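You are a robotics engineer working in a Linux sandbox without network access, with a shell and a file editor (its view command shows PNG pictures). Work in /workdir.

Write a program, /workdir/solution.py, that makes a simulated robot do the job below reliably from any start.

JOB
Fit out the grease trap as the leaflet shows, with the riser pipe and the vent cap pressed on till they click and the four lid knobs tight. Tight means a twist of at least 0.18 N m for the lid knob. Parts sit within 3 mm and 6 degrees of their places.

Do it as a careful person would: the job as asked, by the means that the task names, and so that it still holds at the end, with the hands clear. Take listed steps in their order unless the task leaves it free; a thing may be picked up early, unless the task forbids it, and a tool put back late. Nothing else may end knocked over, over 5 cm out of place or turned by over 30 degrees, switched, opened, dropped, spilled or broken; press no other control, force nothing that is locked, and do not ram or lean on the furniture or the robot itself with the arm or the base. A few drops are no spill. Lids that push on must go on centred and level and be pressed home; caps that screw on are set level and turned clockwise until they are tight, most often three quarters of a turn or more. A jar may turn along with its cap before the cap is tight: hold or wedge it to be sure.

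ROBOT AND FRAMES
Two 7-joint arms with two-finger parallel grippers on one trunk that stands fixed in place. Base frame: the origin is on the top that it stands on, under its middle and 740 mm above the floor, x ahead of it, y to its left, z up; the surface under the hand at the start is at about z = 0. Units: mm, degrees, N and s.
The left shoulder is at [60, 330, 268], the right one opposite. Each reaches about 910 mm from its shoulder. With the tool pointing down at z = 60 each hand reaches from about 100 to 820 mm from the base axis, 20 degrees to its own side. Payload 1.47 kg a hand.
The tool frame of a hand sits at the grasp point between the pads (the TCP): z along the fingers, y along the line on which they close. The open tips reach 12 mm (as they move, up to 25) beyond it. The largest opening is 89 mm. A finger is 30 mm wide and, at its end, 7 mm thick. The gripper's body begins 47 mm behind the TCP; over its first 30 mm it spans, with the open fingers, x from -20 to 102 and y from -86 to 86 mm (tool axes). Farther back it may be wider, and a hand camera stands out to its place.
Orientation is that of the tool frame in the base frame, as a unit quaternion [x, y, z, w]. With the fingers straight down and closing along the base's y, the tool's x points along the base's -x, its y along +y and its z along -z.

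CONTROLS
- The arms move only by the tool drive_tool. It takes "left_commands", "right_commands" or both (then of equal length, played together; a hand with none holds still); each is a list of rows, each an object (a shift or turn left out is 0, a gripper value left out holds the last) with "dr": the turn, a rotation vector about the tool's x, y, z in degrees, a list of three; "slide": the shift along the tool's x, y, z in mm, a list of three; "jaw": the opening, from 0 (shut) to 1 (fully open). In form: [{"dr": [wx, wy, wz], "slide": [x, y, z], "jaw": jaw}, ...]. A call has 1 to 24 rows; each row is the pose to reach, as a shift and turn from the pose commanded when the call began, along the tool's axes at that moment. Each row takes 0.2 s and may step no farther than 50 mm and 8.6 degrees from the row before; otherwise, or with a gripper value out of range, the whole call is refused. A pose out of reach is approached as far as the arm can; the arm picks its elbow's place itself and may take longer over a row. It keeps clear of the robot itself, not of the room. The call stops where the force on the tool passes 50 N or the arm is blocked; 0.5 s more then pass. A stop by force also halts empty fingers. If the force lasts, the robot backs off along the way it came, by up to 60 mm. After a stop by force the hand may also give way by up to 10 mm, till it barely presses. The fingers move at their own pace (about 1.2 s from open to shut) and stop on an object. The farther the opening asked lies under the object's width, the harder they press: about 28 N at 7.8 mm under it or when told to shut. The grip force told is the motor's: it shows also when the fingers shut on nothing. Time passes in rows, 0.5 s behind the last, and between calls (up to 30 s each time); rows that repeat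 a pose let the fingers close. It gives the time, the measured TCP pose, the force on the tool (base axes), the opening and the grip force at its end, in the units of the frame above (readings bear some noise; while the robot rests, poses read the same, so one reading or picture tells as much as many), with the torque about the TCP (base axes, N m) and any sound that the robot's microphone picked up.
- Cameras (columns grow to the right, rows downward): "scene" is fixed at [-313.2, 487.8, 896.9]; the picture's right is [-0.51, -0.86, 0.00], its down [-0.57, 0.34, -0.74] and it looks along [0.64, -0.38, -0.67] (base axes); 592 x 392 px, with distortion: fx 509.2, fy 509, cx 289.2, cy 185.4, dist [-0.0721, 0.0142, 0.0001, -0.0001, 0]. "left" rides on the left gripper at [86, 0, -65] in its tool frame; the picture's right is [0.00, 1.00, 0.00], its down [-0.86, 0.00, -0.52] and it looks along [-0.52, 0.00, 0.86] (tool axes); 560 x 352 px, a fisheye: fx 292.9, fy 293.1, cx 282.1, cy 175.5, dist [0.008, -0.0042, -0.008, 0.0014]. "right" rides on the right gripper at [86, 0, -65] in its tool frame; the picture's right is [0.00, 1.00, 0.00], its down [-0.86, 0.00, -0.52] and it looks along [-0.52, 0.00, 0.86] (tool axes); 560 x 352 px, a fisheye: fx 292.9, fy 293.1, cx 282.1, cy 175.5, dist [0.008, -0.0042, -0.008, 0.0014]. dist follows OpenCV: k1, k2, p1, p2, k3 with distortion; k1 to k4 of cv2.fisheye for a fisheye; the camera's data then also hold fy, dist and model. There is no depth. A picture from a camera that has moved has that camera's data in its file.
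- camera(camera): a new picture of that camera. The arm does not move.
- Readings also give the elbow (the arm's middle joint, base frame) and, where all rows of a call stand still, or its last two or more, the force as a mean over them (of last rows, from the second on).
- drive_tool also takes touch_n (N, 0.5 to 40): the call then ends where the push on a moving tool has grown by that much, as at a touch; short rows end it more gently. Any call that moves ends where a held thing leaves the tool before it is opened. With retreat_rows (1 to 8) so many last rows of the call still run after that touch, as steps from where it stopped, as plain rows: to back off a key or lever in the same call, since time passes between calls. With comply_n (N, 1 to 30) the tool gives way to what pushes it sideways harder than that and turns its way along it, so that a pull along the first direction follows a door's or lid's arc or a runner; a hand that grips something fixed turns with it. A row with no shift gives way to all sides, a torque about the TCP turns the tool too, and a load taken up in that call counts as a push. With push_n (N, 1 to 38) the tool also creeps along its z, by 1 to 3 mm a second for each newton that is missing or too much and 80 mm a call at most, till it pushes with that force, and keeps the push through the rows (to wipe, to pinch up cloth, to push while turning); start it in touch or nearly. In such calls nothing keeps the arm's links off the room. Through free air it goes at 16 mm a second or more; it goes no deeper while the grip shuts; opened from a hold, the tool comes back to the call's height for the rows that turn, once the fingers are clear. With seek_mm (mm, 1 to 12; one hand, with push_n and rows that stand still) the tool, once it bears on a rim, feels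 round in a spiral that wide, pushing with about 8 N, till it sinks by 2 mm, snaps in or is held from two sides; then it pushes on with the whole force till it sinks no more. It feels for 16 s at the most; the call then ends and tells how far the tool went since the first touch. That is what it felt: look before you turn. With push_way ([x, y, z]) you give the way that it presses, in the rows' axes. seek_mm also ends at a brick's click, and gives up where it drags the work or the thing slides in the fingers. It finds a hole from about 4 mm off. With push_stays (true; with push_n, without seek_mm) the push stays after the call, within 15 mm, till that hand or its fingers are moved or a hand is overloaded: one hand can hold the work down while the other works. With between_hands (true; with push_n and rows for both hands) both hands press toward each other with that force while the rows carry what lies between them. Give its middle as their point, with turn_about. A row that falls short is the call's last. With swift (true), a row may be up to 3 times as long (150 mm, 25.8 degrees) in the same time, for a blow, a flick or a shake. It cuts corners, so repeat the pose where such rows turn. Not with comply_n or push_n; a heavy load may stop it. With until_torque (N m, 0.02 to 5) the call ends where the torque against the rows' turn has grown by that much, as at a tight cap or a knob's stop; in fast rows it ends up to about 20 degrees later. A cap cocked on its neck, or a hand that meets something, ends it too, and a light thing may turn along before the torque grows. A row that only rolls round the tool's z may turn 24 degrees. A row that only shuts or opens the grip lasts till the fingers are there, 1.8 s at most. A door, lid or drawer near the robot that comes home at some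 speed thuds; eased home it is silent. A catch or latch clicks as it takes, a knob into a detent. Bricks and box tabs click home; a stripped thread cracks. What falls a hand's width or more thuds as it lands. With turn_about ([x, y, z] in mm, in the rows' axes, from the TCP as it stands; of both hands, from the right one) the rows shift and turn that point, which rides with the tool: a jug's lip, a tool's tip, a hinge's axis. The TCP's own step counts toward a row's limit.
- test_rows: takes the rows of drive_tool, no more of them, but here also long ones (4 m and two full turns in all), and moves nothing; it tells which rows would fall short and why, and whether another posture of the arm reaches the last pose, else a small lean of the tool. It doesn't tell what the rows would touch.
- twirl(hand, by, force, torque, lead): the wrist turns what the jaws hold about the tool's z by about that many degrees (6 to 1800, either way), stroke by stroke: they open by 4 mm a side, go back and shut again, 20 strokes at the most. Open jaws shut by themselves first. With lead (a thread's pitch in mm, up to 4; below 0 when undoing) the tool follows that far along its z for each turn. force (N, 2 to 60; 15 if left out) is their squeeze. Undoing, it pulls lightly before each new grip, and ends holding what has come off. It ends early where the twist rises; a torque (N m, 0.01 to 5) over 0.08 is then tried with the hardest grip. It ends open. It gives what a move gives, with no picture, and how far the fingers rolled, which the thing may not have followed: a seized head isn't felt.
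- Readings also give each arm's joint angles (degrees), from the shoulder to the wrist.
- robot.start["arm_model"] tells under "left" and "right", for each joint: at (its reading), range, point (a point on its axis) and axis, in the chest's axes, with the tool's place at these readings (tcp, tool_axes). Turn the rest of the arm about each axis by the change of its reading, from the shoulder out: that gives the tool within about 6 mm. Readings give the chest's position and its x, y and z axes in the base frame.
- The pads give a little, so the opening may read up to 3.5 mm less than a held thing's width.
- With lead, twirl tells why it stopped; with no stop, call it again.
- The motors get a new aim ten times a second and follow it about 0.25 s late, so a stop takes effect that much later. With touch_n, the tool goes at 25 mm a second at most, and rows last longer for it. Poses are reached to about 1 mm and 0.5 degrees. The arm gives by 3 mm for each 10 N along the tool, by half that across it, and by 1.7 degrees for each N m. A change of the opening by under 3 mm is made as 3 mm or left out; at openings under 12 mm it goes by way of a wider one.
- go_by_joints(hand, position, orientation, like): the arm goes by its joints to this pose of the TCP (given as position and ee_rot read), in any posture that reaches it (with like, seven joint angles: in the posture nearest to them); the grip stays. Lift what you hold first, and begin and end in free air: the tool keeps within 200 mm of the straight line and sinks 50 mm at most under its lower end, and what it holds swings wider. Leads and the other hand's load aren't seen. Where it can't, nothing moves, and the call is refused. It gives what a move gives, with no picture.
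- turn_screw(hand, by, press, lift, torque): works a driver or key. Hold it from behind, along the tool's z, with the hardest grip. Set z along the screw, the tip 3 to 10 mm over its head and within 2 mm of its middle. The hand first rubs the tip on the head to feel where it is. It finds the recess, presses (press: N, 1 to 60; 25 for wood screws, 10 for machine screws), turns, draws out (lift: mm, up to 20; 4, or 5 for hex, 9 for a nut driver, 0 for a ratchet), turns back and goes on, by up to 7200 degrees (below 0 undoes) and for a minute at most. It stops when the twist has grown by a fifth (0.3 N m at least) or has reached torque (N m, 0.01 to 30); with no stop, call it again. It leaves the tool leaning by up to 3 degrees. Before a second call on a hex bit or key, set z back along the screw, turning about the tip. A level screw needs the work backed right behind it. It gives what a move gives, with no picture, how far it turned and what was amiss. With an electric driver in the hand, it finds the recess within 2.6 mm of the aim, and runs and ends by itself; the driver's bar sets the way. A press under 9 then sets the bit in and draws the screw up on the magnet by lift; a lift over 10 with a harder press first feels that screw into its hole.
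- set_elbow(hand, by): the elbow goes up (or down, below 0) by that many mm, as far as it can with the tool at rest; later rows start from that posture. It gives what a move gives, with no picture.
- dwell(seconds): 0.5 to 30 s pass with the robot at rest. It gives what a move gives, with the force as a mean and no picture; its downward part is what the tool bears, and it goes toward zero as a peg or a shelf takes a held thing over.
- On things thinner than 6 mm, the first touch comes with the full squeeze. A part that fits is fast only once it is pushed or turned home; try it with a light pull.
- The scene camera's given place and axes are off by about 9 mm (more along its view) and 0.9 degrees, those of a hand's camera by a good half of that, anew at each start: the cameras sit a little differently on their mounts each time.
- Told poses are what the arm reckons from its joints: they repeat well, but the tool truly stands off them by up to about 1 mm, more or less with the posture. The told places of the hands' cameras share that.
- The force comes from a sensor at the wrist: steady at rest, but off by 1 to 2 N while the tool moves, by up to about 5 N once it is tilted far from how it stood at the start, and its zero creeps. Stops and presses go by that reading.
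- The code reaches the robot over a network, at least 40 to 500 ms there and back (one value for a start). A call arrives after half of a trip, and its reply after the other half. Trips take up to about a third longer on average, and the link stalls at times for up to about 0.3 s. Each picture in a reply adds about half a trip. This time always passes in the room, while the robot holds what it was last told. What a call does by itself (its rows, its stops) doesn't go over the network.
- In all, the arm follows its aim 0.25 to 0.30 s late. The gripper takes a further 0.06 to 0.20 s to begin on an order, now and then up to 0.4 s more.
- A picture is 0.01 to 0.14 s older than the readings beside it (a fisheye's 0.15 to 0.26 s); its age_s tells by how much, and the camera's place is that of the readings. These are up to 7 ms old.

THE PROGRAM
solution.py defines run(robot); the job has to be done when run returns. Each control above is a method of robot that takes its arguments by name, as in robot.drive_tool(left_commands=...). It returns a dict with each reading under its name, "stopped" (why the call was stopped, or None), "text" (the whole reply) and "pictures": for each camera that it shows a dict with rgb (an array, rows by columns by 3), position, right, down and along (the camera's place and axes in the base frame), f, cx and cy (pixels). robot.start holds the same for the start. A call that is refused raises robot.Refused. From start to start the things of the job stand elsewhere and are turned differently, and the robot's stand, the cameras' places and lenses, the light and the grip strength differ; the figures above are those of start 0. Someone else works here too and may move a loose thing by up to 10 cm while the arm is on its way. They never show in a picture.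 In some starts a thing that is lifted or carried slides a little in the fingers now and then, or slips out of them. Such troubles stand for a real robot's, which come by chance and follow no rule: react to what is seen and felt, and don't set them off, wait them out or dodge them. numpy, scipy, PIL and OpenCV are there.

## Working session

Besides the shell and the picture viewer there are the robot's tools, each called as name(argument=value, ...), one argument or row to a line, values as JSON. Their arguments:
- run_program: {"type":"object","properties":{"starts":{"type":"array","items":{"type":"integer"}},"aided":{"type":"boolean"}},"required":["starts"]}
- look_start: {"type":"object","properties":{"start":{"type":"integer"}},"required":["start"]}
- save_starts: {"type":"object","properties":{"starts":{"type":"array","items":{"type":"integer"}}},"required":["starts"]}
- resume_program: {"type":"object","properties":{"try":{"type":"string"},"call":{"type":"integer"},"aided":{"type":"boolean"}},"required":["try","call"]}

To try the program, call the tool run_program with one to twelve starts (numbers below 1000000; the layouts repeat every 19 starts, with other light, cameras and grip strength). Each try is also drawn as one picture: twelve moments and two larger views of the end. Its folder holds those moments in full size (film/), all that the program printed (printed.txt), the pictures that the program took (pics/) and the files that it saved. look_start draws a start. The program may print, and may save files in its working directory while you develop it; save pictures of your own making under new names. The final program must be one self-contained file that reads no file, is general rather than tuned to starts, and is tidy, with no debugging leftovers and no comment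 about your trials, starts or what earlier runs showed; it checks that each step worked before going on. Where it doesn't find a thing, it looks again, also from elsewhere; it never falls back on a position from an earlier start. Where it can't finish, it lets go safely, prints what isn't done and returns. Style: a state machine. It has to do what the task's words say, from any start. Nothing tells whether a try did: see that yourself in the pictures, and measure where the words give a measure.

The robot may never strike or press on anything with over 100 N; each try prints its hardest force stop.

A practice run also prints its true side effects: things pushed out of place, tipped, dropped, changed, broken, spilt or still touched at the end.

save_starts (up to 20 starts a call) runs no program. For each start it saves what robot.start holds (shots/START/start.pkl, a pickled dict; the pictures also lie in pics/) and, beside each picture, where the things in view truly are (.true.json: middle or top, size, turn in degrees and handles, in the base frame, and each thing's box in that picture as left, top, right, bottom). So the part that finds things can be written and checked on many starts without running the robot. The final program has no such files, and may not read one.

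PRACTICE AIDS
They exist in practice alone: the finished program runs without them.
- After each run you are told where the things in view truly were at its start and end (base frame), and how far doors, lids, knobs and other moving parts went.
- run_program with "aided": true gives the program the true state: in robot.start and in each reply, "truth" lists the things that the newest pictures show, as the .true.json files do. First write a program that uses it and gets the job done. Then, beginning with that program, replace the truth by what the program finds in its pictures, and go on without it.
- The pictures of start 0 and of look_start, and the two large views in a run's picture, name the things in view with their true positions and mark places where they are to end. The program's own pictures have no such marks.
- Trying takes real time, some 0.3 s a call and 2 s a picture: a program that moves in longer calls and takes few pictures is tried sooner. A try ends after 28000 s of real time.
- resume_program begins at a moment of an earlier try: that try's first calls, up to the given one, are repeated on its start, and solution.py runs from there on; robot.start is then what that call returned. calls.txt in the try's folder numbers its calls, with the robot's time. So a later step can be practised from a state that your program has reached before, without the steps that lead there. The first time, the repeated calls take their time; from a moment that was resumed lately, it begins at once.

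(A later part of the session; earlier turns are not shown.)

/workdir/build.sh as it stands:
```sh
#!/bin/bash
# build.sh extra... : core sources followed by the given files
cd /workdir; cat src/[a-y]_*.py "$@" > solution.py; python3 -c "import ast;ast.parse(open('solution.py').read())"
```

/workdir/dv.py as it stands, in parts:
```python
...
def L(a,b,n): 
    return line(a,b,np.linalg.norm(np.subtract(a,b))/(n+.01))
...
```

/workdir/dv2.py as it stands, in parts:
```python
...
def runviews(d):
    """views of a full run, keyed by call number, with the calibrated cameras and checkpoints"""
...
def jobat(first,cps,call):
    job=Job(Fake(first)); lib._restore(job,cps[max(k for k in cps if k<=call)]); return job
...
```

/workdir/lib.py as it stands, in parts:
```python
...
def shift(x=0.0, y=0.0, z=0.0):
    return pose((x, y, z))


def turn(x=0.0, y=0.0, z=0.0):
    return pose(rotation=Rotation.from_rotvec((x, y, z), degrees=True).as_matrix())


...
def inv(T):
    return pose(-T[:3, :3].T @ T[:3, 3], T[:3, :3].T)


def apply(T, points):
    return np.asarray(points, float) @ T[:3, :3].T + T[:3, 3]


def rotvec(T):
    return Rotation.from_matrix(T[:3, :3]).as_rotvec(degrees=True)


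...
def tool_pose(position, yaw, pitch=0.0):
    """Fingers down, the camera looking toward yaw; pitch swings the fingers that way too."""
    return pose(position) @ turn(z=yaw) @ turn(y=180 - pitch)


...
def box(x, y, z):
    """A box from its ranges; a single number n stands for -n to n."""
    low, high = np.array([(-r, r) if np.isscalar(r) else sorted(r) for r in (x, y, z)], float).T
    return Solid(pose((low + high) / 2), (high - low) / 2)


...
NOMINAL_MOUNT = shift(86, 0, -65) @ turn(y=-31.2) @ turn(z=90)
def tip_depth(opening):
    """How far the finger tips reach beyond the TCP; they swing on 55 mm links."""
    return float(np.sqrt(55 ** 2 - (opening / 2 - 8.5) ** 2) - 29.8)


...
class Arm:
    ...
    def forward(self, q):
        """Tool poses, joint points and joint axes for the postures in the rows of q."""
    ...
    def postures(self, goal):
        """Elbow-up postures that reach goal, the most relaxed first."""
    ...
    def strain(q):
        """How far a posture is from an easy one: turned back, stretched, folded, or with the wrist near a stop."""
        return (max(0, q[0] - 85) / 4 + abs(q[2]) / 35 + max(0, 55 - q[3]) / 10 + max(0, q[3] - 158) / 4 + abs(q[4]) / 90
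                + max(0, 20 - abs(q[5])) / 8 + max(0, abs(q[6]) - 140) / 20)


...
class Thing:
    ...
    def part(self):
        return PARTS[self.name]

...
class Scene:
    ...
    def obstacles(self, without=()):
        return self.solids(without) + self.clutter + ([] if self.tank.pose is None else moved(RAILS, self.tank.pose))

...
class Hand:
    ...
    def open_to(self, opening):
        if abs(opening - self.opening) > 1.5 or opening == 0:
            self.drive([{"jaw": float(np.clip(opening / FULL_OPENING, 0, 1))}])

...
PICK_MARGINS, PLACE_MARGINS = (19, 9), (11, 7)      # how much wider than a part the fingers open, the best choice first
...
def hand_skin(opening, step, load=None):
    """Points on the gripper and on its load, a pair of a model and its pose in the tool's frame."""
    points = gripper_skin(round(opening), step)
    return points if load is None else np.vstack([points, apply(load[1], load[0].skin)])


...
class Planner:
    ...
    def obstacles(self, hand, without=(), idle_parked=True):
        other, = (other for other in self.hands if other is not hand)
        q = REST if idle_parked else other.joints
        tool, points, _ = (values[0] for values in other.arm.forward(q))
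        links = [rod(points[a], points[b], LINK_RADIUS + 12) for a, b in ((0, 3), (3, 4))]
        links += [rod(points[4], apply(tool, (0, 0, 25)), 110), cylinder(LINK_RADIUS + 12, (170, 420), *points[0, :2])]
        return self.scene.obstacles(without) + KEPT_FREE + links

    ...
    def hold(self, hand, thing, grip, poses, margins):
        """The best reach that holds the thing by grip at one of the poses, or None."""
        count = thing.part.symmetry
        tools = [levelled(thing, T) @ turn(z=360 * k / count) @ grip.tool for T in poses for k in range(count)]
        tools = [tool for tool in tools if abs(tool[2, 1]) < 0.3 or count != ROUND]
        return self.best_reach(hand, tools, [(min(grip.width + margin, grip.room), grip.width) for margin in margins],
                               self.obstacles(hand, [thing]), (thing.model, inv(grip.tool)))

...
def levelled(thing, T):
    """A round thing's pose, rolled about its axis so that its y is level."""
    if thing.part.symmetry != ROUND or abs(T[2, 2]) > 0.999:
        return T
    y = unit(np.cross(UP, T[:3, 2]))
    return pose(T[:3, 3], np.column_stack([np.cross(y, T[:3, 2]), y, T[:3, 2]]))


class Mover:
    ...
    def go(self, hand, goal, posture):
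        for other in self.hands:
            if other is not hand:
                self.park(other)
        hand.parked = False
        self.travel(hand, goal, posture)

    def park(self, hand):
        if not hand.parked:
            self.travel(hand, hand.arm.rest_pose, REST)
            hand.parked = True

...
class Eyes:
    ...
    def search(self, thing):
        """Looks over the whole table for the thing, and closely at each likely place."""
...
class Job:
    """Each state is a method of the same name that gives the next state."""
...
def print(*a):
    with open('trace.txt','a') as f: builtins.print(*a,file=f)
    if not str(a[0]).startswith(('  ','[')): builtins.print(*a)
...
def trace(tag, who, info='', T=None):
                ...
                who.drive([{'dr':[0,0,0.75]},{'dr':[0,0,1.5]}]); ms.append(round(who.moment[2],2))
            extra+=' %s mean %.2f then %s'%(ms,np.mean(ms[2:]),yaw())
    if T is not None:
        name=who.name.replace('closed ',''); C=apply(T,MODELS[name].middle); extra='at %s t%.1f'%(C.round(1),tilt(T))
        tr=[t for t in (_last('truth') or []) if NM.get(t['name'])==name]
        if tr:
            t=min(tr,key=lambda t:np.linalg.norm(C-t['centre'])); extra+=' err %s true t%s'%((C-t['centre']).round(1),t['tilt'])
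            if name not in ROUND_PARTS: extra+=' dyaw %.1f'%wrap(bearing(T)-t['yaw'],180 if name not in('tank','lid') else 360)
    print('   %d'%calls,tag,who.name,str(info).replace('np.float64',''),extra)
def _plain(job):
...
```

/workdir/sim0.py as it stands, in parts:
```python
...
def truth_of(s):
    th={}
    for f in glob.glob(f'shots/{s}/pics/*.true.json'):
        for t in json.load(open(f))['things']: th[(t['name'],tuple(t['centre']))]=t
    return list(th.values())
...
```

View /workdir/v.png

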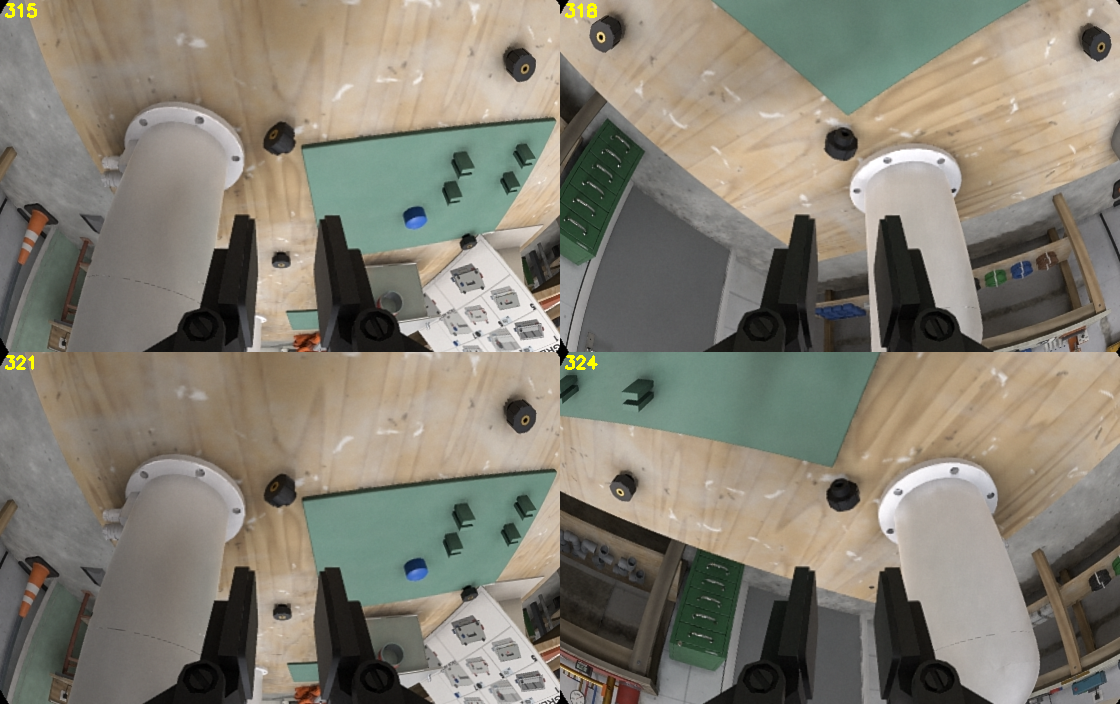

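```bash
cd /workdir && python3 - <<'E'
from sim0 import *
print([t for t in truth_of(10) if 'knob' in t['name']])
from dv2 import *
V,cps,R,first=runviews('runs/036_start105')
job=jobat(first,cps,318); P=job.planner; th=job.thing
for hand in job.hands:
    obs=P.obstacles(hand,[th])
    for g in th.part.grips:
        tools=[levelled(th,th.pose)@turn(z=15*k)@g.tool for k in range(24)]
        tools=[t for t in tools if t[2,2]<0.1 and abs(t[2,1])<0.55]
        out=[]
        for t in tools:
            gap=P.gap(t,(min(g.width+9,g.room),g.width),obs)
            if gap>0:
                qs=hand.arm.postures(t)
                out.append((round(t[2,1],2),round(gap,1),[round(hand.arm.strain(q),1) for q in qs[:2]]))
        if out: print(hand.name,g.lean,g.width,str(out).replace('np.float64',''), bool(P.hold(hand,th,g,[th.pose],PICK_MARGINS)))
E
sed -n 157,166p runs/019_start32/trace.txt | cut -c1-200; python3 q1.py 019_start32 332 345 | cut -c1-260
```

```text
[{'name': 'lid knob', 'centre': [159.0, 355.0, 13.0], 'size': [28.0, 28.0, 20.0], 'yaw': -134.0, 'tilt': 90, 'foot_top_z': [-5.0, 31.0], 'box': [371, -115, 408, -85]}, {'name': 'lid knob', 'centre': [368.0, 459.0, 10.0], 'size': [28.0, 28.0, 20.0], 'yaw': -179.0, 'tilt': 0, 'foot_top_z': [0.0, 20.0], 'box': [442, 59, 468, 87]}, {'name': 'lid knob', 'centre': [161.0, 102.0, 10.0], 'size': [28.0, 28.0, 20.0], 'yaw': -102.0, 'tilt': 0, 'foot_top_z': [0.0, 20.0], 'box': [143, -111, 184, -78]}, {'name': 'lid knob', 'centre': [470.0, 153.0, 18.0], 'size': [28.0, 28.0, 20.0], 'yaw': -64.0, 'tilt': 0, 'foot_top_z': [8.0, 28.0], 'box': [204, 132, 229, 156]}]
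left -105 27 [((-0.26), (0.5), [])] False
left -120 27 [((0.0), (5.6), [])] False
left 105 27 [((0.26), (0.5), [])] False
left 120 27 [((0.0), (5.6), [])] False
left 90 20 [((0.0), (5.5), []), ((0.0), (7.6), [(2.4), (3.0)])] False
left 90 20 [((-0.0), (0.2), []), ((-0.0), (2.0), [(6.0)])] False
left 90 20 [((-0.0), (7.4), [])] False
left 90 20 [((-0.0), (5.9), [])] False
right -120 27 [((0.0), (1.4), [(0.5), (0.9)])] False
right 120 27 [((0.0), (1.4), [(0.5), (0.9)])] False
right 90 20 [((0.0), (5.5), []), ((0.0), (7.6), [])] False
right 90 20 [((-0.0), (2.0), [])] False
right 90 20 [((-0.0), (6.7), [])] False
right 90 20 [((-0.0), (2.4), [])] False
   331 inspect knob [(0.23, 0.46), (0.07, 0.27), (0.37, 0.73)] at [ 72.3 246.   10. ] t0.0 err [-0.7 -0.   0. ] true t0
[331 t763 cpu71] PLAN knob
   plan right lean 30 w 27 cost 17.3 (7.6 4.3) op 46 38 seat [401. 206. 124.] tilt 0
[331 t763 cpu79] PICK knob
   342 refit knob (0.63, 0.92, 0.6) at [ 71.7 246.1  10. ] t0.0 err [-1.3  0.1  0. ] true t0
   345 gripped right 26.0 
[347 t805 cpu79] INSERT knob
   350 load knob [(0.59, [0.3, 0.5, -1.6, -0.0, 0.0, -0.0]), (0.62, [-0.3, 0.7, -0.8, -0.0, -1.1, -0.0])] at [399.  206.3 196.7] t0.3 err [-1.  -0.7  0.7] true t1
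   350 refit closed tank (0.67, 1.0, 2.3) at [294.4 131.5  67. ] t0.0 err [-0.6  0.5  0. ] true t0 dyaw -0.4
   354 load knob [(0.61, [0.0, 0.1, -0.1, -0.0, 0.0, -0.0]), (0.64, [-0.7, 0.3, 0.7, -0.0, -1.1, -0.0])] at [401.7 206.7 156. ] t0.2 err [-1.3 -0.3  1. ] true t1
332 go_by_joints left {'to': [394.0, 238.0, 293.0]} t 774.9 [393.9, 238.0, 292.6] [-35.0, -19.0, 43.0, 118.0, 11.0, 91.0, -16.0] F [-0.3, 0.2, -0.2] op 44.0 
333 go_by_joints left {'to': [419.0, 578.0, 357.0]} t 777.2 [419.3, 578.4, 357.6] [-93.0, -2.0, 52.0, 96.0, 11.0, 93.0, -8.0] F [-0.5, -0.1, -0.5] op 44.0 
334 go_by_joints left {'to': [59.0, 836.0, 438.0]} t 779.2 [57.1, 837.0, 439.0] [-146.0, 14.0, 54.0, 74.0, 12.0, 96.0, -1.0] F [-0.4, -0.1, -0.5] op 44.0 
335 go_by_joints right {'to': [464.0, -733.0, 313.0]} t 781.0 [465.2, -732.7, 313.8] [-57.0, 13.0, 15.0, 88.0, -6.0, 72.0, -40.0] F [1.0, 1.2, 0.9] op 25.5 
336 go_by_joints right {'to': [645.0, -356.0, 261.0]} t 782.7 [644.8, -355.6, 260.9] [-28.0, 13.0, 29.0, 102.0, -13.0, 54.0, -81.0] F [0.9, 1.4, 0.7] op 25.5 
337 go_by_joints right {'to': [494.0, 61.0, 222.0]} t 785.3 [494.5, 61.1, 221.4] [-1.0, 12.0, 45.0, 115.0, -19.0, 35.0, -122.0] F [0.5, 1.0, 0.4] op 25.5 
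338 go_by_joints right {'to': [72.0, 235.0, 193.0]} t 787.0 [71.8, 235.1, 193.1] [26.0, 12.0, 62.0, 128.0, -27.0, 18.0, -161.0] F [0.2, 1.0, 0.6] op 25.5 
339 drive_tool right {'rows': (1, {'jaw': 0.5})} t 789.4 [72.5, 234.6, 192.8] [26.0, 12.0, 62.0, 129.0, -26.0, 18.0, -161.0] F [0.4, 1.0, 0.7] op 45.6 right joints allow a turn about the tool's z of: [20.0, -20.0]
340 drive_tool right {'touch_n': 6.0, 'rows': (7, {'slide': [67.4, 0.0, 116.8], 'dr': [0.0, 0.0, 0.0]})} t 795.6 [72.2, 235.0, 58.2] [63.0, 27.0, 18.0, 124.0, -70.0, 2.0, -123.0] F [0.6, 1.1, 0.7] op 45.6 right joints allow a turn about the tool's z of: [0.0, 
341 dwell right {'seconds': 0.5} t 796.8 [72.4, 234.9, 58.3] [63.0, 27.0, 18.0, 124.0, -70.0, 2.0, -123.0] F [0.6, 0.8, 0.9] op 45.6 
342 camera right {'camera': 'right'} t None None 0 F None op None taken
343 drive_tool right {'rows': (1, {'slide': [-0.1, 0.6, 0.1], 'dr': [0.0, 0.0, 0.0]})} t 798.1 [71.3, 235.6, 58.3] [63.0, 27.0, 18.0, 124.0, -70.0, 2.0, -123.0] F [0.4, 0.8, 0.7] op 45.6 right joints allow a turn about the tool's z of: [0.0, -10.0]
344 drive_tool right {'touch_n': 4.0, 'rows': (3, {'slide': [12.6, 0.0, 21.7], 'dr': [0.0, 0.0, 0.0]})} t 799.9 [71.6, 234.8, 32.8] [70.0, 30.0, 10.0, 121.0, -82.0, -1.0, -110.0] F [0.5, 0.8, 0.7] op 45.6 right joints allow a turn about the tool's z of: [10.0,
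345 drive_tool right {'rows': (1, {'jaw': 0.0})} t 801.4 [71.5, 234.7, 32.9] [70.0, 30.0, 10.0, 121.0, -82.0, -1.0, -110.0] F [0.4, 0.9, 0.8] op 26.0 right joints allow a turn about the tool's z of: [40.0, -40.0]
[(123, 'snap'), (533, 'snap')]
```

```bash
cd /workdir && python3 - <<'E'
from dv2 import *
V,cps,R,first=runviews('runs/036_start108')
job=jobat(first,cps,346); L,Rt=job.hands
print(Rt.arm.low,Rt.arm.high); print(Rt.arm.points.round(),Rt.arm.reference)
for c in (353,355,359,361,366):
    r=R[c][2]; q=np.array(r['right_joint angles']); T,p,a=Rt.arm.forward(q); print(c,q,r['right_elbow'],'\n',p[0][[1,3,4,5,6]].round().tolist(),'cam',apply(T[0],NOMINAL_MOUNT[:3,3]).round())
print(R[361][2]['text']); 
r=R[338][2]; q=np.array(r['left_joint angles']); T,p,a=L.arm.forward(q); print(q,p[0][[1,3,4,5,6]].round().tolist(),'cam',apply(T[0],NOMINAL_MOUNT[:3,3]).round())
q=np.array(R[361][2]['left_joint angles']); T,p,a=L.arm.forward(q); print(q,p[0][[1,3,4,5,6]].round().tolist())
E
```

```text
[-175. -116. -175.   -3. -175.  -95. -175.] [175. 118. 175. 181. 175. 178. 175.]
[[  60. -330.  268.]
 [  60. -330.  268.]
 [  71. -320.  561.]
 [ 106. -281.  558.]
 [ 339.  -22.  602.]
 [ 339.  -22.  602.]
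 [ 390.   34.  505.]] [  42.56    2.9     5.47   92.69   -0.28   84.39 -131.88]
353 [ 29.4   3.   60.5 132.6  32.7  10.4 135.6] [73.9, -270.1, 558.9] 
 [[60.0, -330.0, 268.0], [73.0, -270.0, 559.0], [66.0, 30.0, 377.0], [66.0, 30.0, 377.0], [95.0, 142.0, 334.0]] cam [ 99. 127. 214.]
355 [ 49.3  32.1  41.4 135.1  20.9 -17.8 134. ] [156.9, -163.9, 494.8] 
 [[60.0, -330.0, 268.0], [157.0, -164.0, 495.0], [66.0, 31.0, 218.0], [66.0, 31.0, 218.0], [96.0, 142.0, 174.0]] cam [100. 128.  54.]
359 [ 50.5  37.1  40.1 133.9  20.1 -21.2 132.4] [166.9, -146.9, 477.2] 
 [[60.0, -330.0, 268.0], [167.0, -147.0, 477.0], [64.0, 33.0, 194.0], [64.0, 33.0, 194.0], [96.0, 143.0, 149.0]] cam [100. 128.  30.]
361 [ 49.9  34.7  40.9 134.5  20.9 -19.5 132.8] [161.9, -155.0, 486.1] 
 [[60.0, -330.0, 268.0], [162.0, -155.0, 486.0], [64.0, 32.0, 206.0], [64.0, 32.0, 206.0], [95.0, 143.0, 161.0]] cam [ 99. 128.  42.]
366 [ 49.9  35.   41.  134.   21.5 -19.1 132.8] [162.9, -154.9, 485.0] 
 [[60.0, -330.0, 268.0], [163.0, -154.0, 485.0], [64.0, 35.0, 206.0], [64.0, 35.0, 206.0], [96.0, 145.0, 161.0]] cam [ 99. 129.  41.]
time_s: 861.4
left_position: [58.9, 836.6, 438.1]
left_ee_rot: [0.693, 0.693, 0.157, 0.124]
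left_ft_force: [0.7, -0.2, -0.9]
left_moment: [0.02, 0.01, 0.01]
left_opening: 44.0
left_grasp_force: 0.0
left_joint angles: [-145.9, 13.5, 54.0, 74.9, 12.3, 95.3, -1.4]
left_elbow: [2.1, 420.0, 546.0]
right_position: [74.8, 232.7, 43.5]
right_ee_rot: [0.742, -0.586, -0.254, -0.204]
right_ft_force: [0.3, 0.6, -0.1]
right_moment: [-0.09, 0.03, 0.02]
right_opening: 27.6
right_grasp_force: 27.6
right_joint angles: [49.9, 34.7, 40.9, 134.5, 20.9, -19.5, 132.8]
right_elbow: [161.9, -155.0, 486.1]
right hand out of reach, approached as far as the arm can: row 3 (row 3: the arm would meet the robot's body; short by 10.0 mm and 0.0 degrees)
right joints allow a turn about the tool's z of: [30.0, 0.0]
chest position: [-0.1, 0.0, 268.0]
chest axes: [[1.0, 0.0, 0.0], [0.0, 1.0, 0.0], [0.0, 0.0, 1.0]]
[ 75.1 -28.3   3.6 167.6   2.7  78.7   0.1] [[60.0, 330.0, 268.0], [33.0, 419.0, 551.0], [96.0, 144.0, 342.0], [96.0, 144.0, 342.0], [96.0, 144.0, 218.0]] cam [100. 129.  99.]
[-145.9   13.5   54.    74.9   12.3   95.3   -1.4] [[60.0, 330.0, 268.0], [2.0, 420.0, 546.0], [-35.0, 749.0, 663.0], [-35.0, 749.0, 663.0], [0.0, 830.0, 576.0]]
```

```bash
cd /workdir && cat > t_probe2.py <<'E'


import re
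def trace(*a, **k): pass
def run(robot):
    np.set_printoptions(suppress=True,precision=1,linewidth=170)
    job=Job(robot); L,R=job.hands; job.scene.clutter=[box((200, 720), 960, (0, 135)), box((470, 720), 960, (0, 275))]
    job.mover.park(L); job.mover.park(R)
    def test(h,Ts):
        Ds=[inv(h.aim)@T for T in Ts]
        return robot.test_rows(**{h.name+'_commands':[{'slide':list(D[:3,3]),'dr':list(rotvec(D))} for D in Ds]})['text']
    u=lambda a:np.array([np.cos(np.radians(a)),np.sin(np.radians(a)),0])
    def probe(h,a,b,pitch,op=28,r0=115):
        # a: heading of knob from column, b: heading from which the hand leans in; r is the tip centre's distance
        def T(r,z): return tool_pose(np.array([60,330,z])+r*u(a),b+180*(pitch>0),pitch)@shift(z=-tip_depth(op))
        try: job.mover.go(h,T(r0,190),h.arm.postures(T(r0,190))[0])
        except (Setback,IndexError) as e: print(h.name,a,b,pitch,'no way',e); return
        h.open_to(op); out=[]
        for z in (12,30,60,100,150,190):
            t=test(h,[T(r0,z),T(40,z)])
            m=re.search(r'row (\d): ([^;]*); short by ([\d.]+)',t)
            if not m: out.append('ok'); continue
            if m[1]=='1': out.append('%d:DOWN short %s %s'%(z,m[3],m[2][-20:])); continue
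            r=float(m[3])+40; pts=apply(T(r,z),hand_skin(op,4)); d=np.hypot(pts[:,0]-60,pts[:,1]-330); k=d.argmin()
            out.append('%d:r%.0f d%.0f z%.0f%s'%(z,r,d[k],pts[k,2],'' if 'body' in m[2] else m[2][-20:]))
        print(h.name,a,b,pitch,h.joints.round(),out)
        if not hasattr(probe,'x'): probe.x=1; print(t)
    for b,p in ((-77,38),(-77,30),(-77,20),(-60,38),(-60,25),(-45,30),(-30,30),(-60,-52),(-45,-60),(-20,-45)): probe(R,-81,b,p)
    for a,b,p in ((-81,-81,38),(-81,-50,38),(-81,-50,-60),(-81,-20,-60),(-81,-20,-75),(14,-42,30),(14,-42,-45),(14,-42,-60),(14,14,38),(14,48,-60)): probe(L,a,b,p)
E
./build.sh t_probe2.py
```

```text
(no output)
```

run_program(
  starts=[108],
  aided=true,
)

```text
start 108: the program ran to its end; ended at 98 s after 149 calls; force stops 0; side effects: none; picture: runs/037_start108/film.png
truly, at the start (base frame, mm): grease trap tank middle [295.0, 131.0, 67.0], turned 175.0 degrees; inlet baffle middle [397.0, 545.0, 59.0], turned -78.0 degrees; outlet baffle middle [407.0, 496.0, 57.0], turned -78.0 degrees; strainer basket middle [410.0, 367.0, 59.0], turned 108.0 degrees; trap lid middle [320.0, -157.0, 38.0], turned 14.0 degrees; riser pipe middle [340.0, 655.0, 19.0], turned 132.0 degrees; lid knob middle [79.0, 542.0, 10.0], turned 55.0 degrees; lid knob middle [73.0, 246.0, 10.0], turned 23.0 degrees; lid knob middle [279.0, 508.0, 18.0], turned -23.0 degrees; lid knob middle [309.0, 336.0, 18.0], turned -103.0 degrees; vent cap middle [303.0, 389.0, 18.0], turned -85.0 degrees; trap parts board middle [356.0, 450.0, 17.0], turned -78.0 degrees; leaflet middle [603.0, 140.0, 133.0], turned -90.0 degrees; trap lid board middle [320.0, -157.0, 9.0], turned -76.0 degrees
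truly, at the end (base frame, mm): grease trap tank middle [295.0, 131.0, 67.0], turned 175.0 degrees; inlet baffle middle [397.0, 545.0, 59.0], turned -78.0 degrees; outlet baffle middle [407.0, 496.0, 57.0], turned -78.0 degrees; strainer basket middle [410.0, 367.0, 59.0], turned 108.0 degrees; trap lid middle [320.0, -157.0, 38.0], turned 14.0 degrees; riser pipe middle [340.0, 655.0, 19.0], turned 132.0 degrees; lid knob middle [79.0, 542.0, 10.0], turned 55.0 degrees; lid knob middle [73.0, 246.0, 10.0], turned 23.0 degrees; lid knob middle [279.0, 508.0, 18.0], turned -23.0 degrees; lid knob middle [309.0, 336.0, 18.0], turned -103.0 degrees; vent cap middle [303.0, 389.0, 18.0], turned -85.0 degrees; trap parts board middle [356.0, 450.0, 17.0], turned -78.0 degrees
truly, parts that move: green trial tile slides from 0 (shut) to 4 (open) mm: 0 at the start, 0 to 0 on the way, 0 at the end; tile snapper lever turns from 0 (shut) to 55 (open) degrees: -0 at the start, -0 to -0 on the way, -0 at the end; cream trial tile slides from 0 (shut) to 4 (open) mm: 0 at the start, 0 to 0 on the way, 0 at the end
 other arm', '190:r90 d67 z198d meet the other arm']
right -81 -30 30 [ 78.   9.  -0. 114.  36.  53.  86.] ['12:r89 d64 z20', '30:r94 d69 z38', '60:r94 d69 z68', '100:r87 d62 z108', '150:r87 d62 z158d meet the other arm', '190:r90 d65 z198d meet the other arm']
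right -81 -60 -52 [  82.   -1.   -1.  135.   87.   30. -113.] ['12:r74 d59 z25', '30:r86 d71 z43', '60:r86 d71 z73', '100:r76 d61 z113', '150:r76 d61 z163d meet the other arm', '190:r81 d66 z203d meet the other arm']
right -81 -45 -60 [  76.    5.   -5.  130.   84.   52. -126.] ['12:r76 d58 z26', '30:r88 d70 z44', '60:r88 d70 z74', '100:r79 d61 z114', '150:r79 d61 z164', '190:r84 d66 z204d meet the other arm']
right -81 -20 -45 [  68.   15.    2.  110.   50.   66. -116.] ['12:r88 d64 z23', '30:r95 d71 z41', '60:r95 d71 z71', '100:r87 d63 z111d meet the other arm', '150:r92 d68 z161d meet the other arm', '190:r90 d66 z201d meet the other arm']
left -81 -81 38 [ 79. -33.   2. 151.   1. 100.  -1.] ['12:r73 d62 z22', '30:r82 d71 z40', '60:r82 d71 z70', '100:r76 d65 z110', '150:r76 d65 z160', '190:r80 d69 z200']
left -81 -50 38 [ 60. -36.   2. 153.   8. 100.  10.] ['12:r84 d63 z22', '30:r92 d71 z40', '60:r92 d71 z70', '100:r82 d61 z110', '150:r82 d61 z160', '190:r89 d68 z200']
left -81 -50 -60 [ 119.  -21.  -58.  144.    2.  105. -157.] ['12:r75 d59 z26', '30:r87 d71 z44', '60:r87 d71 z74', '100:r78 d62 z114', '150:r78 d62 z164', '190:r84 d68 z204']
left -81 -20 -60 [  38.  -18.   -0.  150.   16.  106. -166.] ['12:r86 d63 z26', '30:r93 d70 z44', '60:r93 d70 z74', '100:r85 d62 z114', '150:r84 d61 z164', '190:r87 d64 z204']
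left -81 -20 -75 no way list index out of range
left 14 -42 30 [ 17. -52.   0. 159. -12.  99. -24.] ['12:r104 d78 z32', '30:r109 d83 z50', '60:r109 d83 z80', '100:r99 d73 z120', '150:r99 d73 z170', '190:r94 d68 z210']
left 14 -42 -45 [-11. -39.  30. 155.  -5.  99. 146.] ['12:r101 d77 z23', '30:r107 d83 z41', '60:r107 d83 z71', '100:r96 d72 z111', '150:r96 d72 z161', '190:r93 d69 z201']
left 14 -42 -60 [-36. -33.  60. 150.  -4. 101. 144.] ['12:r96 d74 z26', '30:r106 d84 z44', '60:r106 d84 z74', '100:r96 d74 z114', '150:r95 d73 z164', '190:r88 d66 z204']
left 14 14 38 [-14. -33.   0. 151.   0. 100.   0.] ['12:r85 d74 z22', '30:r95 d84 z40', '60:r95 d84 z70', '100:r85 d74 z110', '150:r85 d74 z160', '190:r80 d69 z200']
left 14 48 -60 [  -4.  -14.  -32.  144.    7.  106. -166.] ['12:r85 d68 z26', '30:r99 d81 z44', '60:r99 d81 z74', '100:r90 d73 z114', '150:r90 d73 z164', '190:r87 d70 z204']
```

```bash
cd /workdir && head -12 runs/037_start108/printed.txt | cut -c1-330
```

```text
right -81 -77 38 [ 56.  -3.  33. 137.  49.  13. 122.] ['12:r73 d61 z22', '30:r84 d72 z40', '60:r84 d72 z70', '100:r74 d62 z110', '150:r76 d64 z160', '190:r79 d67 z200d meet the other arm']
right hand would fall short: row 2 (row 2: the arm would meet the other arm; short by 39.0 mm and 0.0 degrees; no clear posture reaches the last pose from here)
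right -81 -77 30 [ 82.  -2.   5. 133.  23.  21. 145.] ['12:r76 d63 z20', '30:r85 d71 z38', '60:r85 d71 z68', '100:r76 d63 z108', '150:r76 d63 z158d meet the other arm', '190:r81 d67 z198d meet the other arm']
right -81 -77 20 [ 81.   2.   6. 124.   9.  35. 157.] ['12:r79 d57 z134', '30:r87 d65 z152', '60:r87 d65 z182d meet the other arm', '100:r81 d59 z222d meet the other arm', '150:r96 d74 z272d meet the other arm', '190:r82 d60 z312d meet the other arm']
right -81 -60 38 [ 78.  -1.   5. 132.  54.  28.  99.] ['12:r79 d62 z22', '30:r89 d71 z40', '60:r88 d70 z70', '100:r79 d62 z110', '150:r79 d62 z160', '190:r85 d67 z200d meet the other arm']
right -81 -60 25 [ 78.   2.   6. 125.  25.  35. 126.] ['12:r84 d64 z19', '30:r90 d70 z37', '60:r90 d70 z67', '100:r81 d62 z107', '150:r89 d69 z157d meet the other arm', '190:r87 d67 z197d meet the other arm']
right -81 -45 30 [ 75.   4.   6. 122.  37.  42. 100.] ['12:r87 d64 z20', '30:r93 d70 z38', '60:r93 d70 z68', '100:r83 d60 z108', '150:r83 d60 z158d meet the other arm', '190:r90 d67 z198d meet the other arm']
right -81 -30 30 [ 78.   9.  -0. 114.  36.  53.  86.] ['12:r89 d64 z20', '30:r94 d69 z38', '60:r94 d69 z68', '100:r87 d62 z108', '150:r87 d62 z158d meet the other arm', '190:r90 d65 z198d meet the other arm']
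right -81 -60 -52 [  82.   -1.   -1.  135.   87.   30. -113.] ['12:r74 d59 z25', '30:r86 d71 z43', '60:r86 d71 z73', '100:r76 d61 z113', '150:r76 d61 z163d meet the other arm', '190:r81 d66 z203d meet the other arm']
right -81 -45 -60 [  76.    5.   -5.  130.   84.   52. -126.] ['12:r76 d58 z26', '30:r88 d70 z44', '60:r88 d70 z74', '100:r79 d61 z114', '150:r79 d61 z164', '190:r84 d66 z204d meet the other arm']
right -81 -20 -45 [  68.   15.    2.  110.   50.   66. -116.] ['12:r88 d64 z23', '30:r95 d71 z41', '60:r95 d71 z71', '100:r87 d63 z111d meet the other arm', '150:r92 d68 z161d meet the other arm', '190:r90 d66 z201d meet the other arm']
left -81 -81 38 [ 79. -33.   2. 151.   1. 100.  -1.] ['12:r73 d62 z22', '30:r82 d71 z40', '60:r82 d71 z70', '100:r76 d65 z110', '150:r76 d65 z160', '190:r80 d69 z200']
```

```bash
cd /workdir && cat > t_probe2.py <<'E'


import re
def trace(*a, **k): pass
def run(robot):
    np.set_printoptions(suppress=True,precision=1,linewidth=170)
    job=Job(robot); L,R=job.hands; job.scene.clutter=[box((200, 720), 960, (0, 135)), box((470, 720), 960, (0, 275))]
    job.mover.park(L); job.mover.park(R)
    def test(h,Ts):
        Ds=[inv(h.aim)@T for T in Ts]
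        return robot.test_rows(**{h.name+'_commands':[{'slide':list(D[:3,3]),'dr':list(rotvec(D))} for D in Ds]})['text']
    u=lambda a:np.array([np.cos(np.radians(a)),np.sin(np.radians(a)),0])
    def probe(h,c,a,pitch=38,op=0,r0=125,zs=(2,10,15,20,25,45,70,80,90,120,170),top=190):
        def T(r,z): return tool_pose(np.array([*c,z])+r*u(a),a+180*(pitch>0),pitch)@shift(z=-tip_depth(op))
        try: job.mover.go(h,T(r0,top),h.arm.postures(T(r0,top))[0])
        except (Setback,IndexError) as e: print(h.name,a,pitch,'no way',e); return
        h.open_to(op); out=[]
        for z in zs:
            t=test(h,[T(r0,z),T(30,z)])
            m=re.search(r'row (\d): ([^;]*); short by ([\d.]+)',t)
            if not m: out.append('ok'); continue
            if m[1]=='1': out.append('D'); continue
            r=float(m[3])+30; pts=apply(T(r,z),hand_skin(op,4)); d=np.hypot(pts[:,0]-c[0],pts[:,1]-c[1]); k=d.argmin()
            out.append('%.0f@%.0f%s'%(d[k],pts[k,2],'' if 'body' in m[2] else '*'))
        print(h.name,c,a,' '.join(out))
    for a in range(-120,130,20): probe(L,(60,330),a)
    for a in (-80,-40,0,40,80,110): probe(R,(60,-330),a)
    for a in (-100,-80,-50,-20,0): probe(R,(0,0),a,r0=135)
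    for a in (0,20,50,80,100): probe(L,(0,0),a,r0=135)
E
./build.sh t_probe2.py
```

```text
(no output)
```

run_program(
  starts=[108],
  aided=true,
)

```text
start 108: the program ran to its end; ended at 138 s after 324 calls; force stops 0; side effects: none; picture: runs/038_start108/film.png
truly, at the start (base frame, mm): grease trap tank middle [295.0, 131.0, 67.0], turned 175.0 degrees; inlet baffle middle [397.0, 545.0, 59.0], turned -78.0 degrees; outlet baffle middle [407.0, 496.0, 57.0], turned -78.0 degrees; strainer basket middle [410.0, 367.0, 59.0], turned 108.0 degrees; trap lid middle [320.0, -157.0, 38.0], turned 14.0 degrees; riser pipe middle [340.0, 655.0, 19.0], turned 132.0 degrees; lid knob middle [79.0, 542.0, 10.0], turned 55.0 degrees; lid knob middle [73.0, 246.0, 10.0], turned 23.0 degrees; lid knob middle [279.0, 508.0, 18.0], turned -23.0 degrees; lid knob middle [309.0, 336.0, 18.0], turned -103.0 degrees; vent cap middle [303.0, 389.0, 18.0], turned -85.0 degrees; trap parts board middle [356.0, 450.0, 17.0], turned -78.0 degrees; leaflet middle [603.0, 140.0, 133.0], turned -90.0 degrees; trap lid board middle [320.0, -157.0, 9.0], turned -76.0 degrees
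truly, at the end (base frame, mm): grease trap tank middle [295.0, 131.0, 67.0], turned 175.0 degrees; inlet baffle middle [397.0, 545.0, 59.0], turned -78.0 degrees; outlet baffle middle [407.0, 496.0, 57.0], turned -78.0 degrees; strainer basket middle [410.0, 367.0, 59.0], turned 108.0 degrees; trap lid middle [320.0, -157.0, 38.0], turned 14.0 degrees; riser pipe middle [340.0, 655.0, 19.0], turned 132.0 degrees; lid knob middle [79.0, 542.0, 10.0], turned 55.0 degrees; lid knob middle [73.0, 246.0, 10.0], turned 23.0 degrees; lid knob middle [279.0, 508.0, 18.0], turned -23.0 degrees; lid knob middle [309.0, 336.0, 18.0], turned -103.0 degrees; vent cap middle [303.0, 389.0, 18.0], turned -85.0 degrees; trap lid board middle [320.0, -157.0, 9.0], turned -76.0 degrees
truly, parts that move: green trial tile slides from 0 (shut) to 4 (open) mm: 0 at the start, 0 to 0 on the way, 0 at the end; tile snapper lever turns from 0 (shut) to 55 (open) degrees: -0 at the start, -0 to -0 on the way, -0 at the end; cream trial tile slides from 0 (shut) to 4 (open) mm: 0 at the start, 0 to 0 on the way, 0 at the end
left -120 38 no way there is no clear way for the left hand
left (60, 330) -100 D D 91@25 66@30 71@35 70@55 70@80 70@90 66@100 66@130 65@180
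left (60, 330) -80 51@12 57@20 62@25 66@30 69@35 69@55 69@80 69@90 63@100 63@130 67@180
left (60, 330) -60 57@12 63@20 67@25 72@30 75@35 75@55 75@80 75@90 63@100 63@130 67@180
left (60, 330) -40 62@12 67@20 72@25 76@30 79@35 79@55 79@80 79@90 68@100 68@130 67@180
left (60, 330) -20 64@12 72@20 75@25 79@30 82@35 82@55 82@80 82@90 70@100 70@130 67@180
left (60, 330) 0 66@12 72@20 76@25 81@30 84@35 84@55 84@80 84@90 72@100 72@130 67@180
left (60, 330) 20 64@12 72@20 75@25 79@30 82@35 82@55 82@80 82@90 73@100 73@130 67@180
left (60, 330) 40 62@12 67@20 72@25 76@30 79@35 79@55 79@80 79@90 72@100 72@130 67@180
left (60, 330) 60 57@12 63@20 67@25 72@30 75@35 75@55 75@80 75@90 70@100 70@130 67@180
left (60, 330) 80 51@12 57@20 62@25 66@30 69@35 69@55 69@80 69@90 66@100 66@130 67@180
left (60, 330) 100 48@12 54@20 59@25 63@30 66@35 66@55 66@80 66@90 63@100 63@130 67@180
left (60, 330) 120 59@12 64@20 69@25 73@30 76@35 76@55 76@80 76@90 68@100 63@130 67@180
right (60, -330) -80 51@12 57@20 62@25 66@30 69@35 69@55 69@80 69@90 66@100 66@130 67@180
right (60, -330) -40 63@12 69@20 72@25 76@30 79@35 79@55 79@80 79@90 72@100 72@130 67@180
right (60, -330) 0 66@12 73@20 76@25 81@30 84@35 84@55 84@80 84@90 73@100 73@130 67@180
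right (60, -330) 40 63@12 69@20 72@25 76@30 79@35 79@55 79@80 79@90 68@100 68@130 67@180
right (60, -330) 80 51@12 57@20 62@25 66@30 69@35 69@55 69@80 69@90 63@100 63@130 67@180
right (60, -330) 110 D D D D D D D D D D 65@180
right -100 38 no way list index out of range
right -80 38 no way list index out of range
right (0, 0) -50 D D D D D D D D D ok ok
right (0, 0) -20 40@12 46@20 49@25 54@30 54@35 46@55 33@80 33@90 26@100 ok ok
right (0, 0) 0 40@12 46@20 51@25 54@30 54@35 46@55 33@80 33@90 24@100 ok ok
left (0, 0) 0 40@12 46@20 51@25 54@30 54@35 45@55 33@80 33@90 23@100 ok ok
left (0, 0) 20 40@12 46@20 51@25 54@30 54@35 45@55 33@80 33@90 26@100 ok ok
left (0, 0) 50 D D D D D D D D D ok ok
left 80 38 no way list index out of range
left 100 38 no way list index out of range
```

```bash
cd /workdir && head -12 runs/038_start108/printed.txt | cut -c1-330
```

```text
left -120 38 no way there is no clear way for the left hand
left (60, 330) -100 D D 91@25 66@30 71@35 70@55 70@80 70@90 66@100 66@130 65@180
left (60, 330) -80 51@12 57@20 62@25 66@30 69@35 69@55 69@80 69@90 63@100 63@130 67@180
left (60, 330) -60 57@12 63@20 67@25 72@30 75@35 75@55 75@80 75@90 63@100 63@130 67@180
left (60, 330) -40 62@12 67@20 72@25 76@30 79@35 79@55 79@80 79@90 68@100 68@130 67@180
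left (60, 330) -20 64@12 72@20 75@25 79@30 82@35 82@55 82@80 82@90 70@100 70@130 67@180
left (60, 330) 0 66@12 72@20 76@25 81@30 84@35 84@55 84@80 84@90 72@100 72@130 67@180
left (60, 330) 20 64@12 72@20 75@25 79@30 82@35 82@55 82@80 82@90 73@100 73@130 67@180
left (60, 330) 40 62@12 67@20 72@25 76@30 79@35 79@55 79@80 79@90 72@100 72@130 67@180
left (60, 330) 60 57@12 63@20 67@25 72@30 75@35 75@55 75@80 75@90 70@100 70@130 67@180
left (60, 330) 80 51@12 57@20 62@25 66@30 69@35 69@55 69@80 69@90 66@100 66@130 67@180
left (60, 330) 100 48@12 54@20 59@25 63@30 66@35 66@55 66@80 66@90 63@100 63@130 67@180
```

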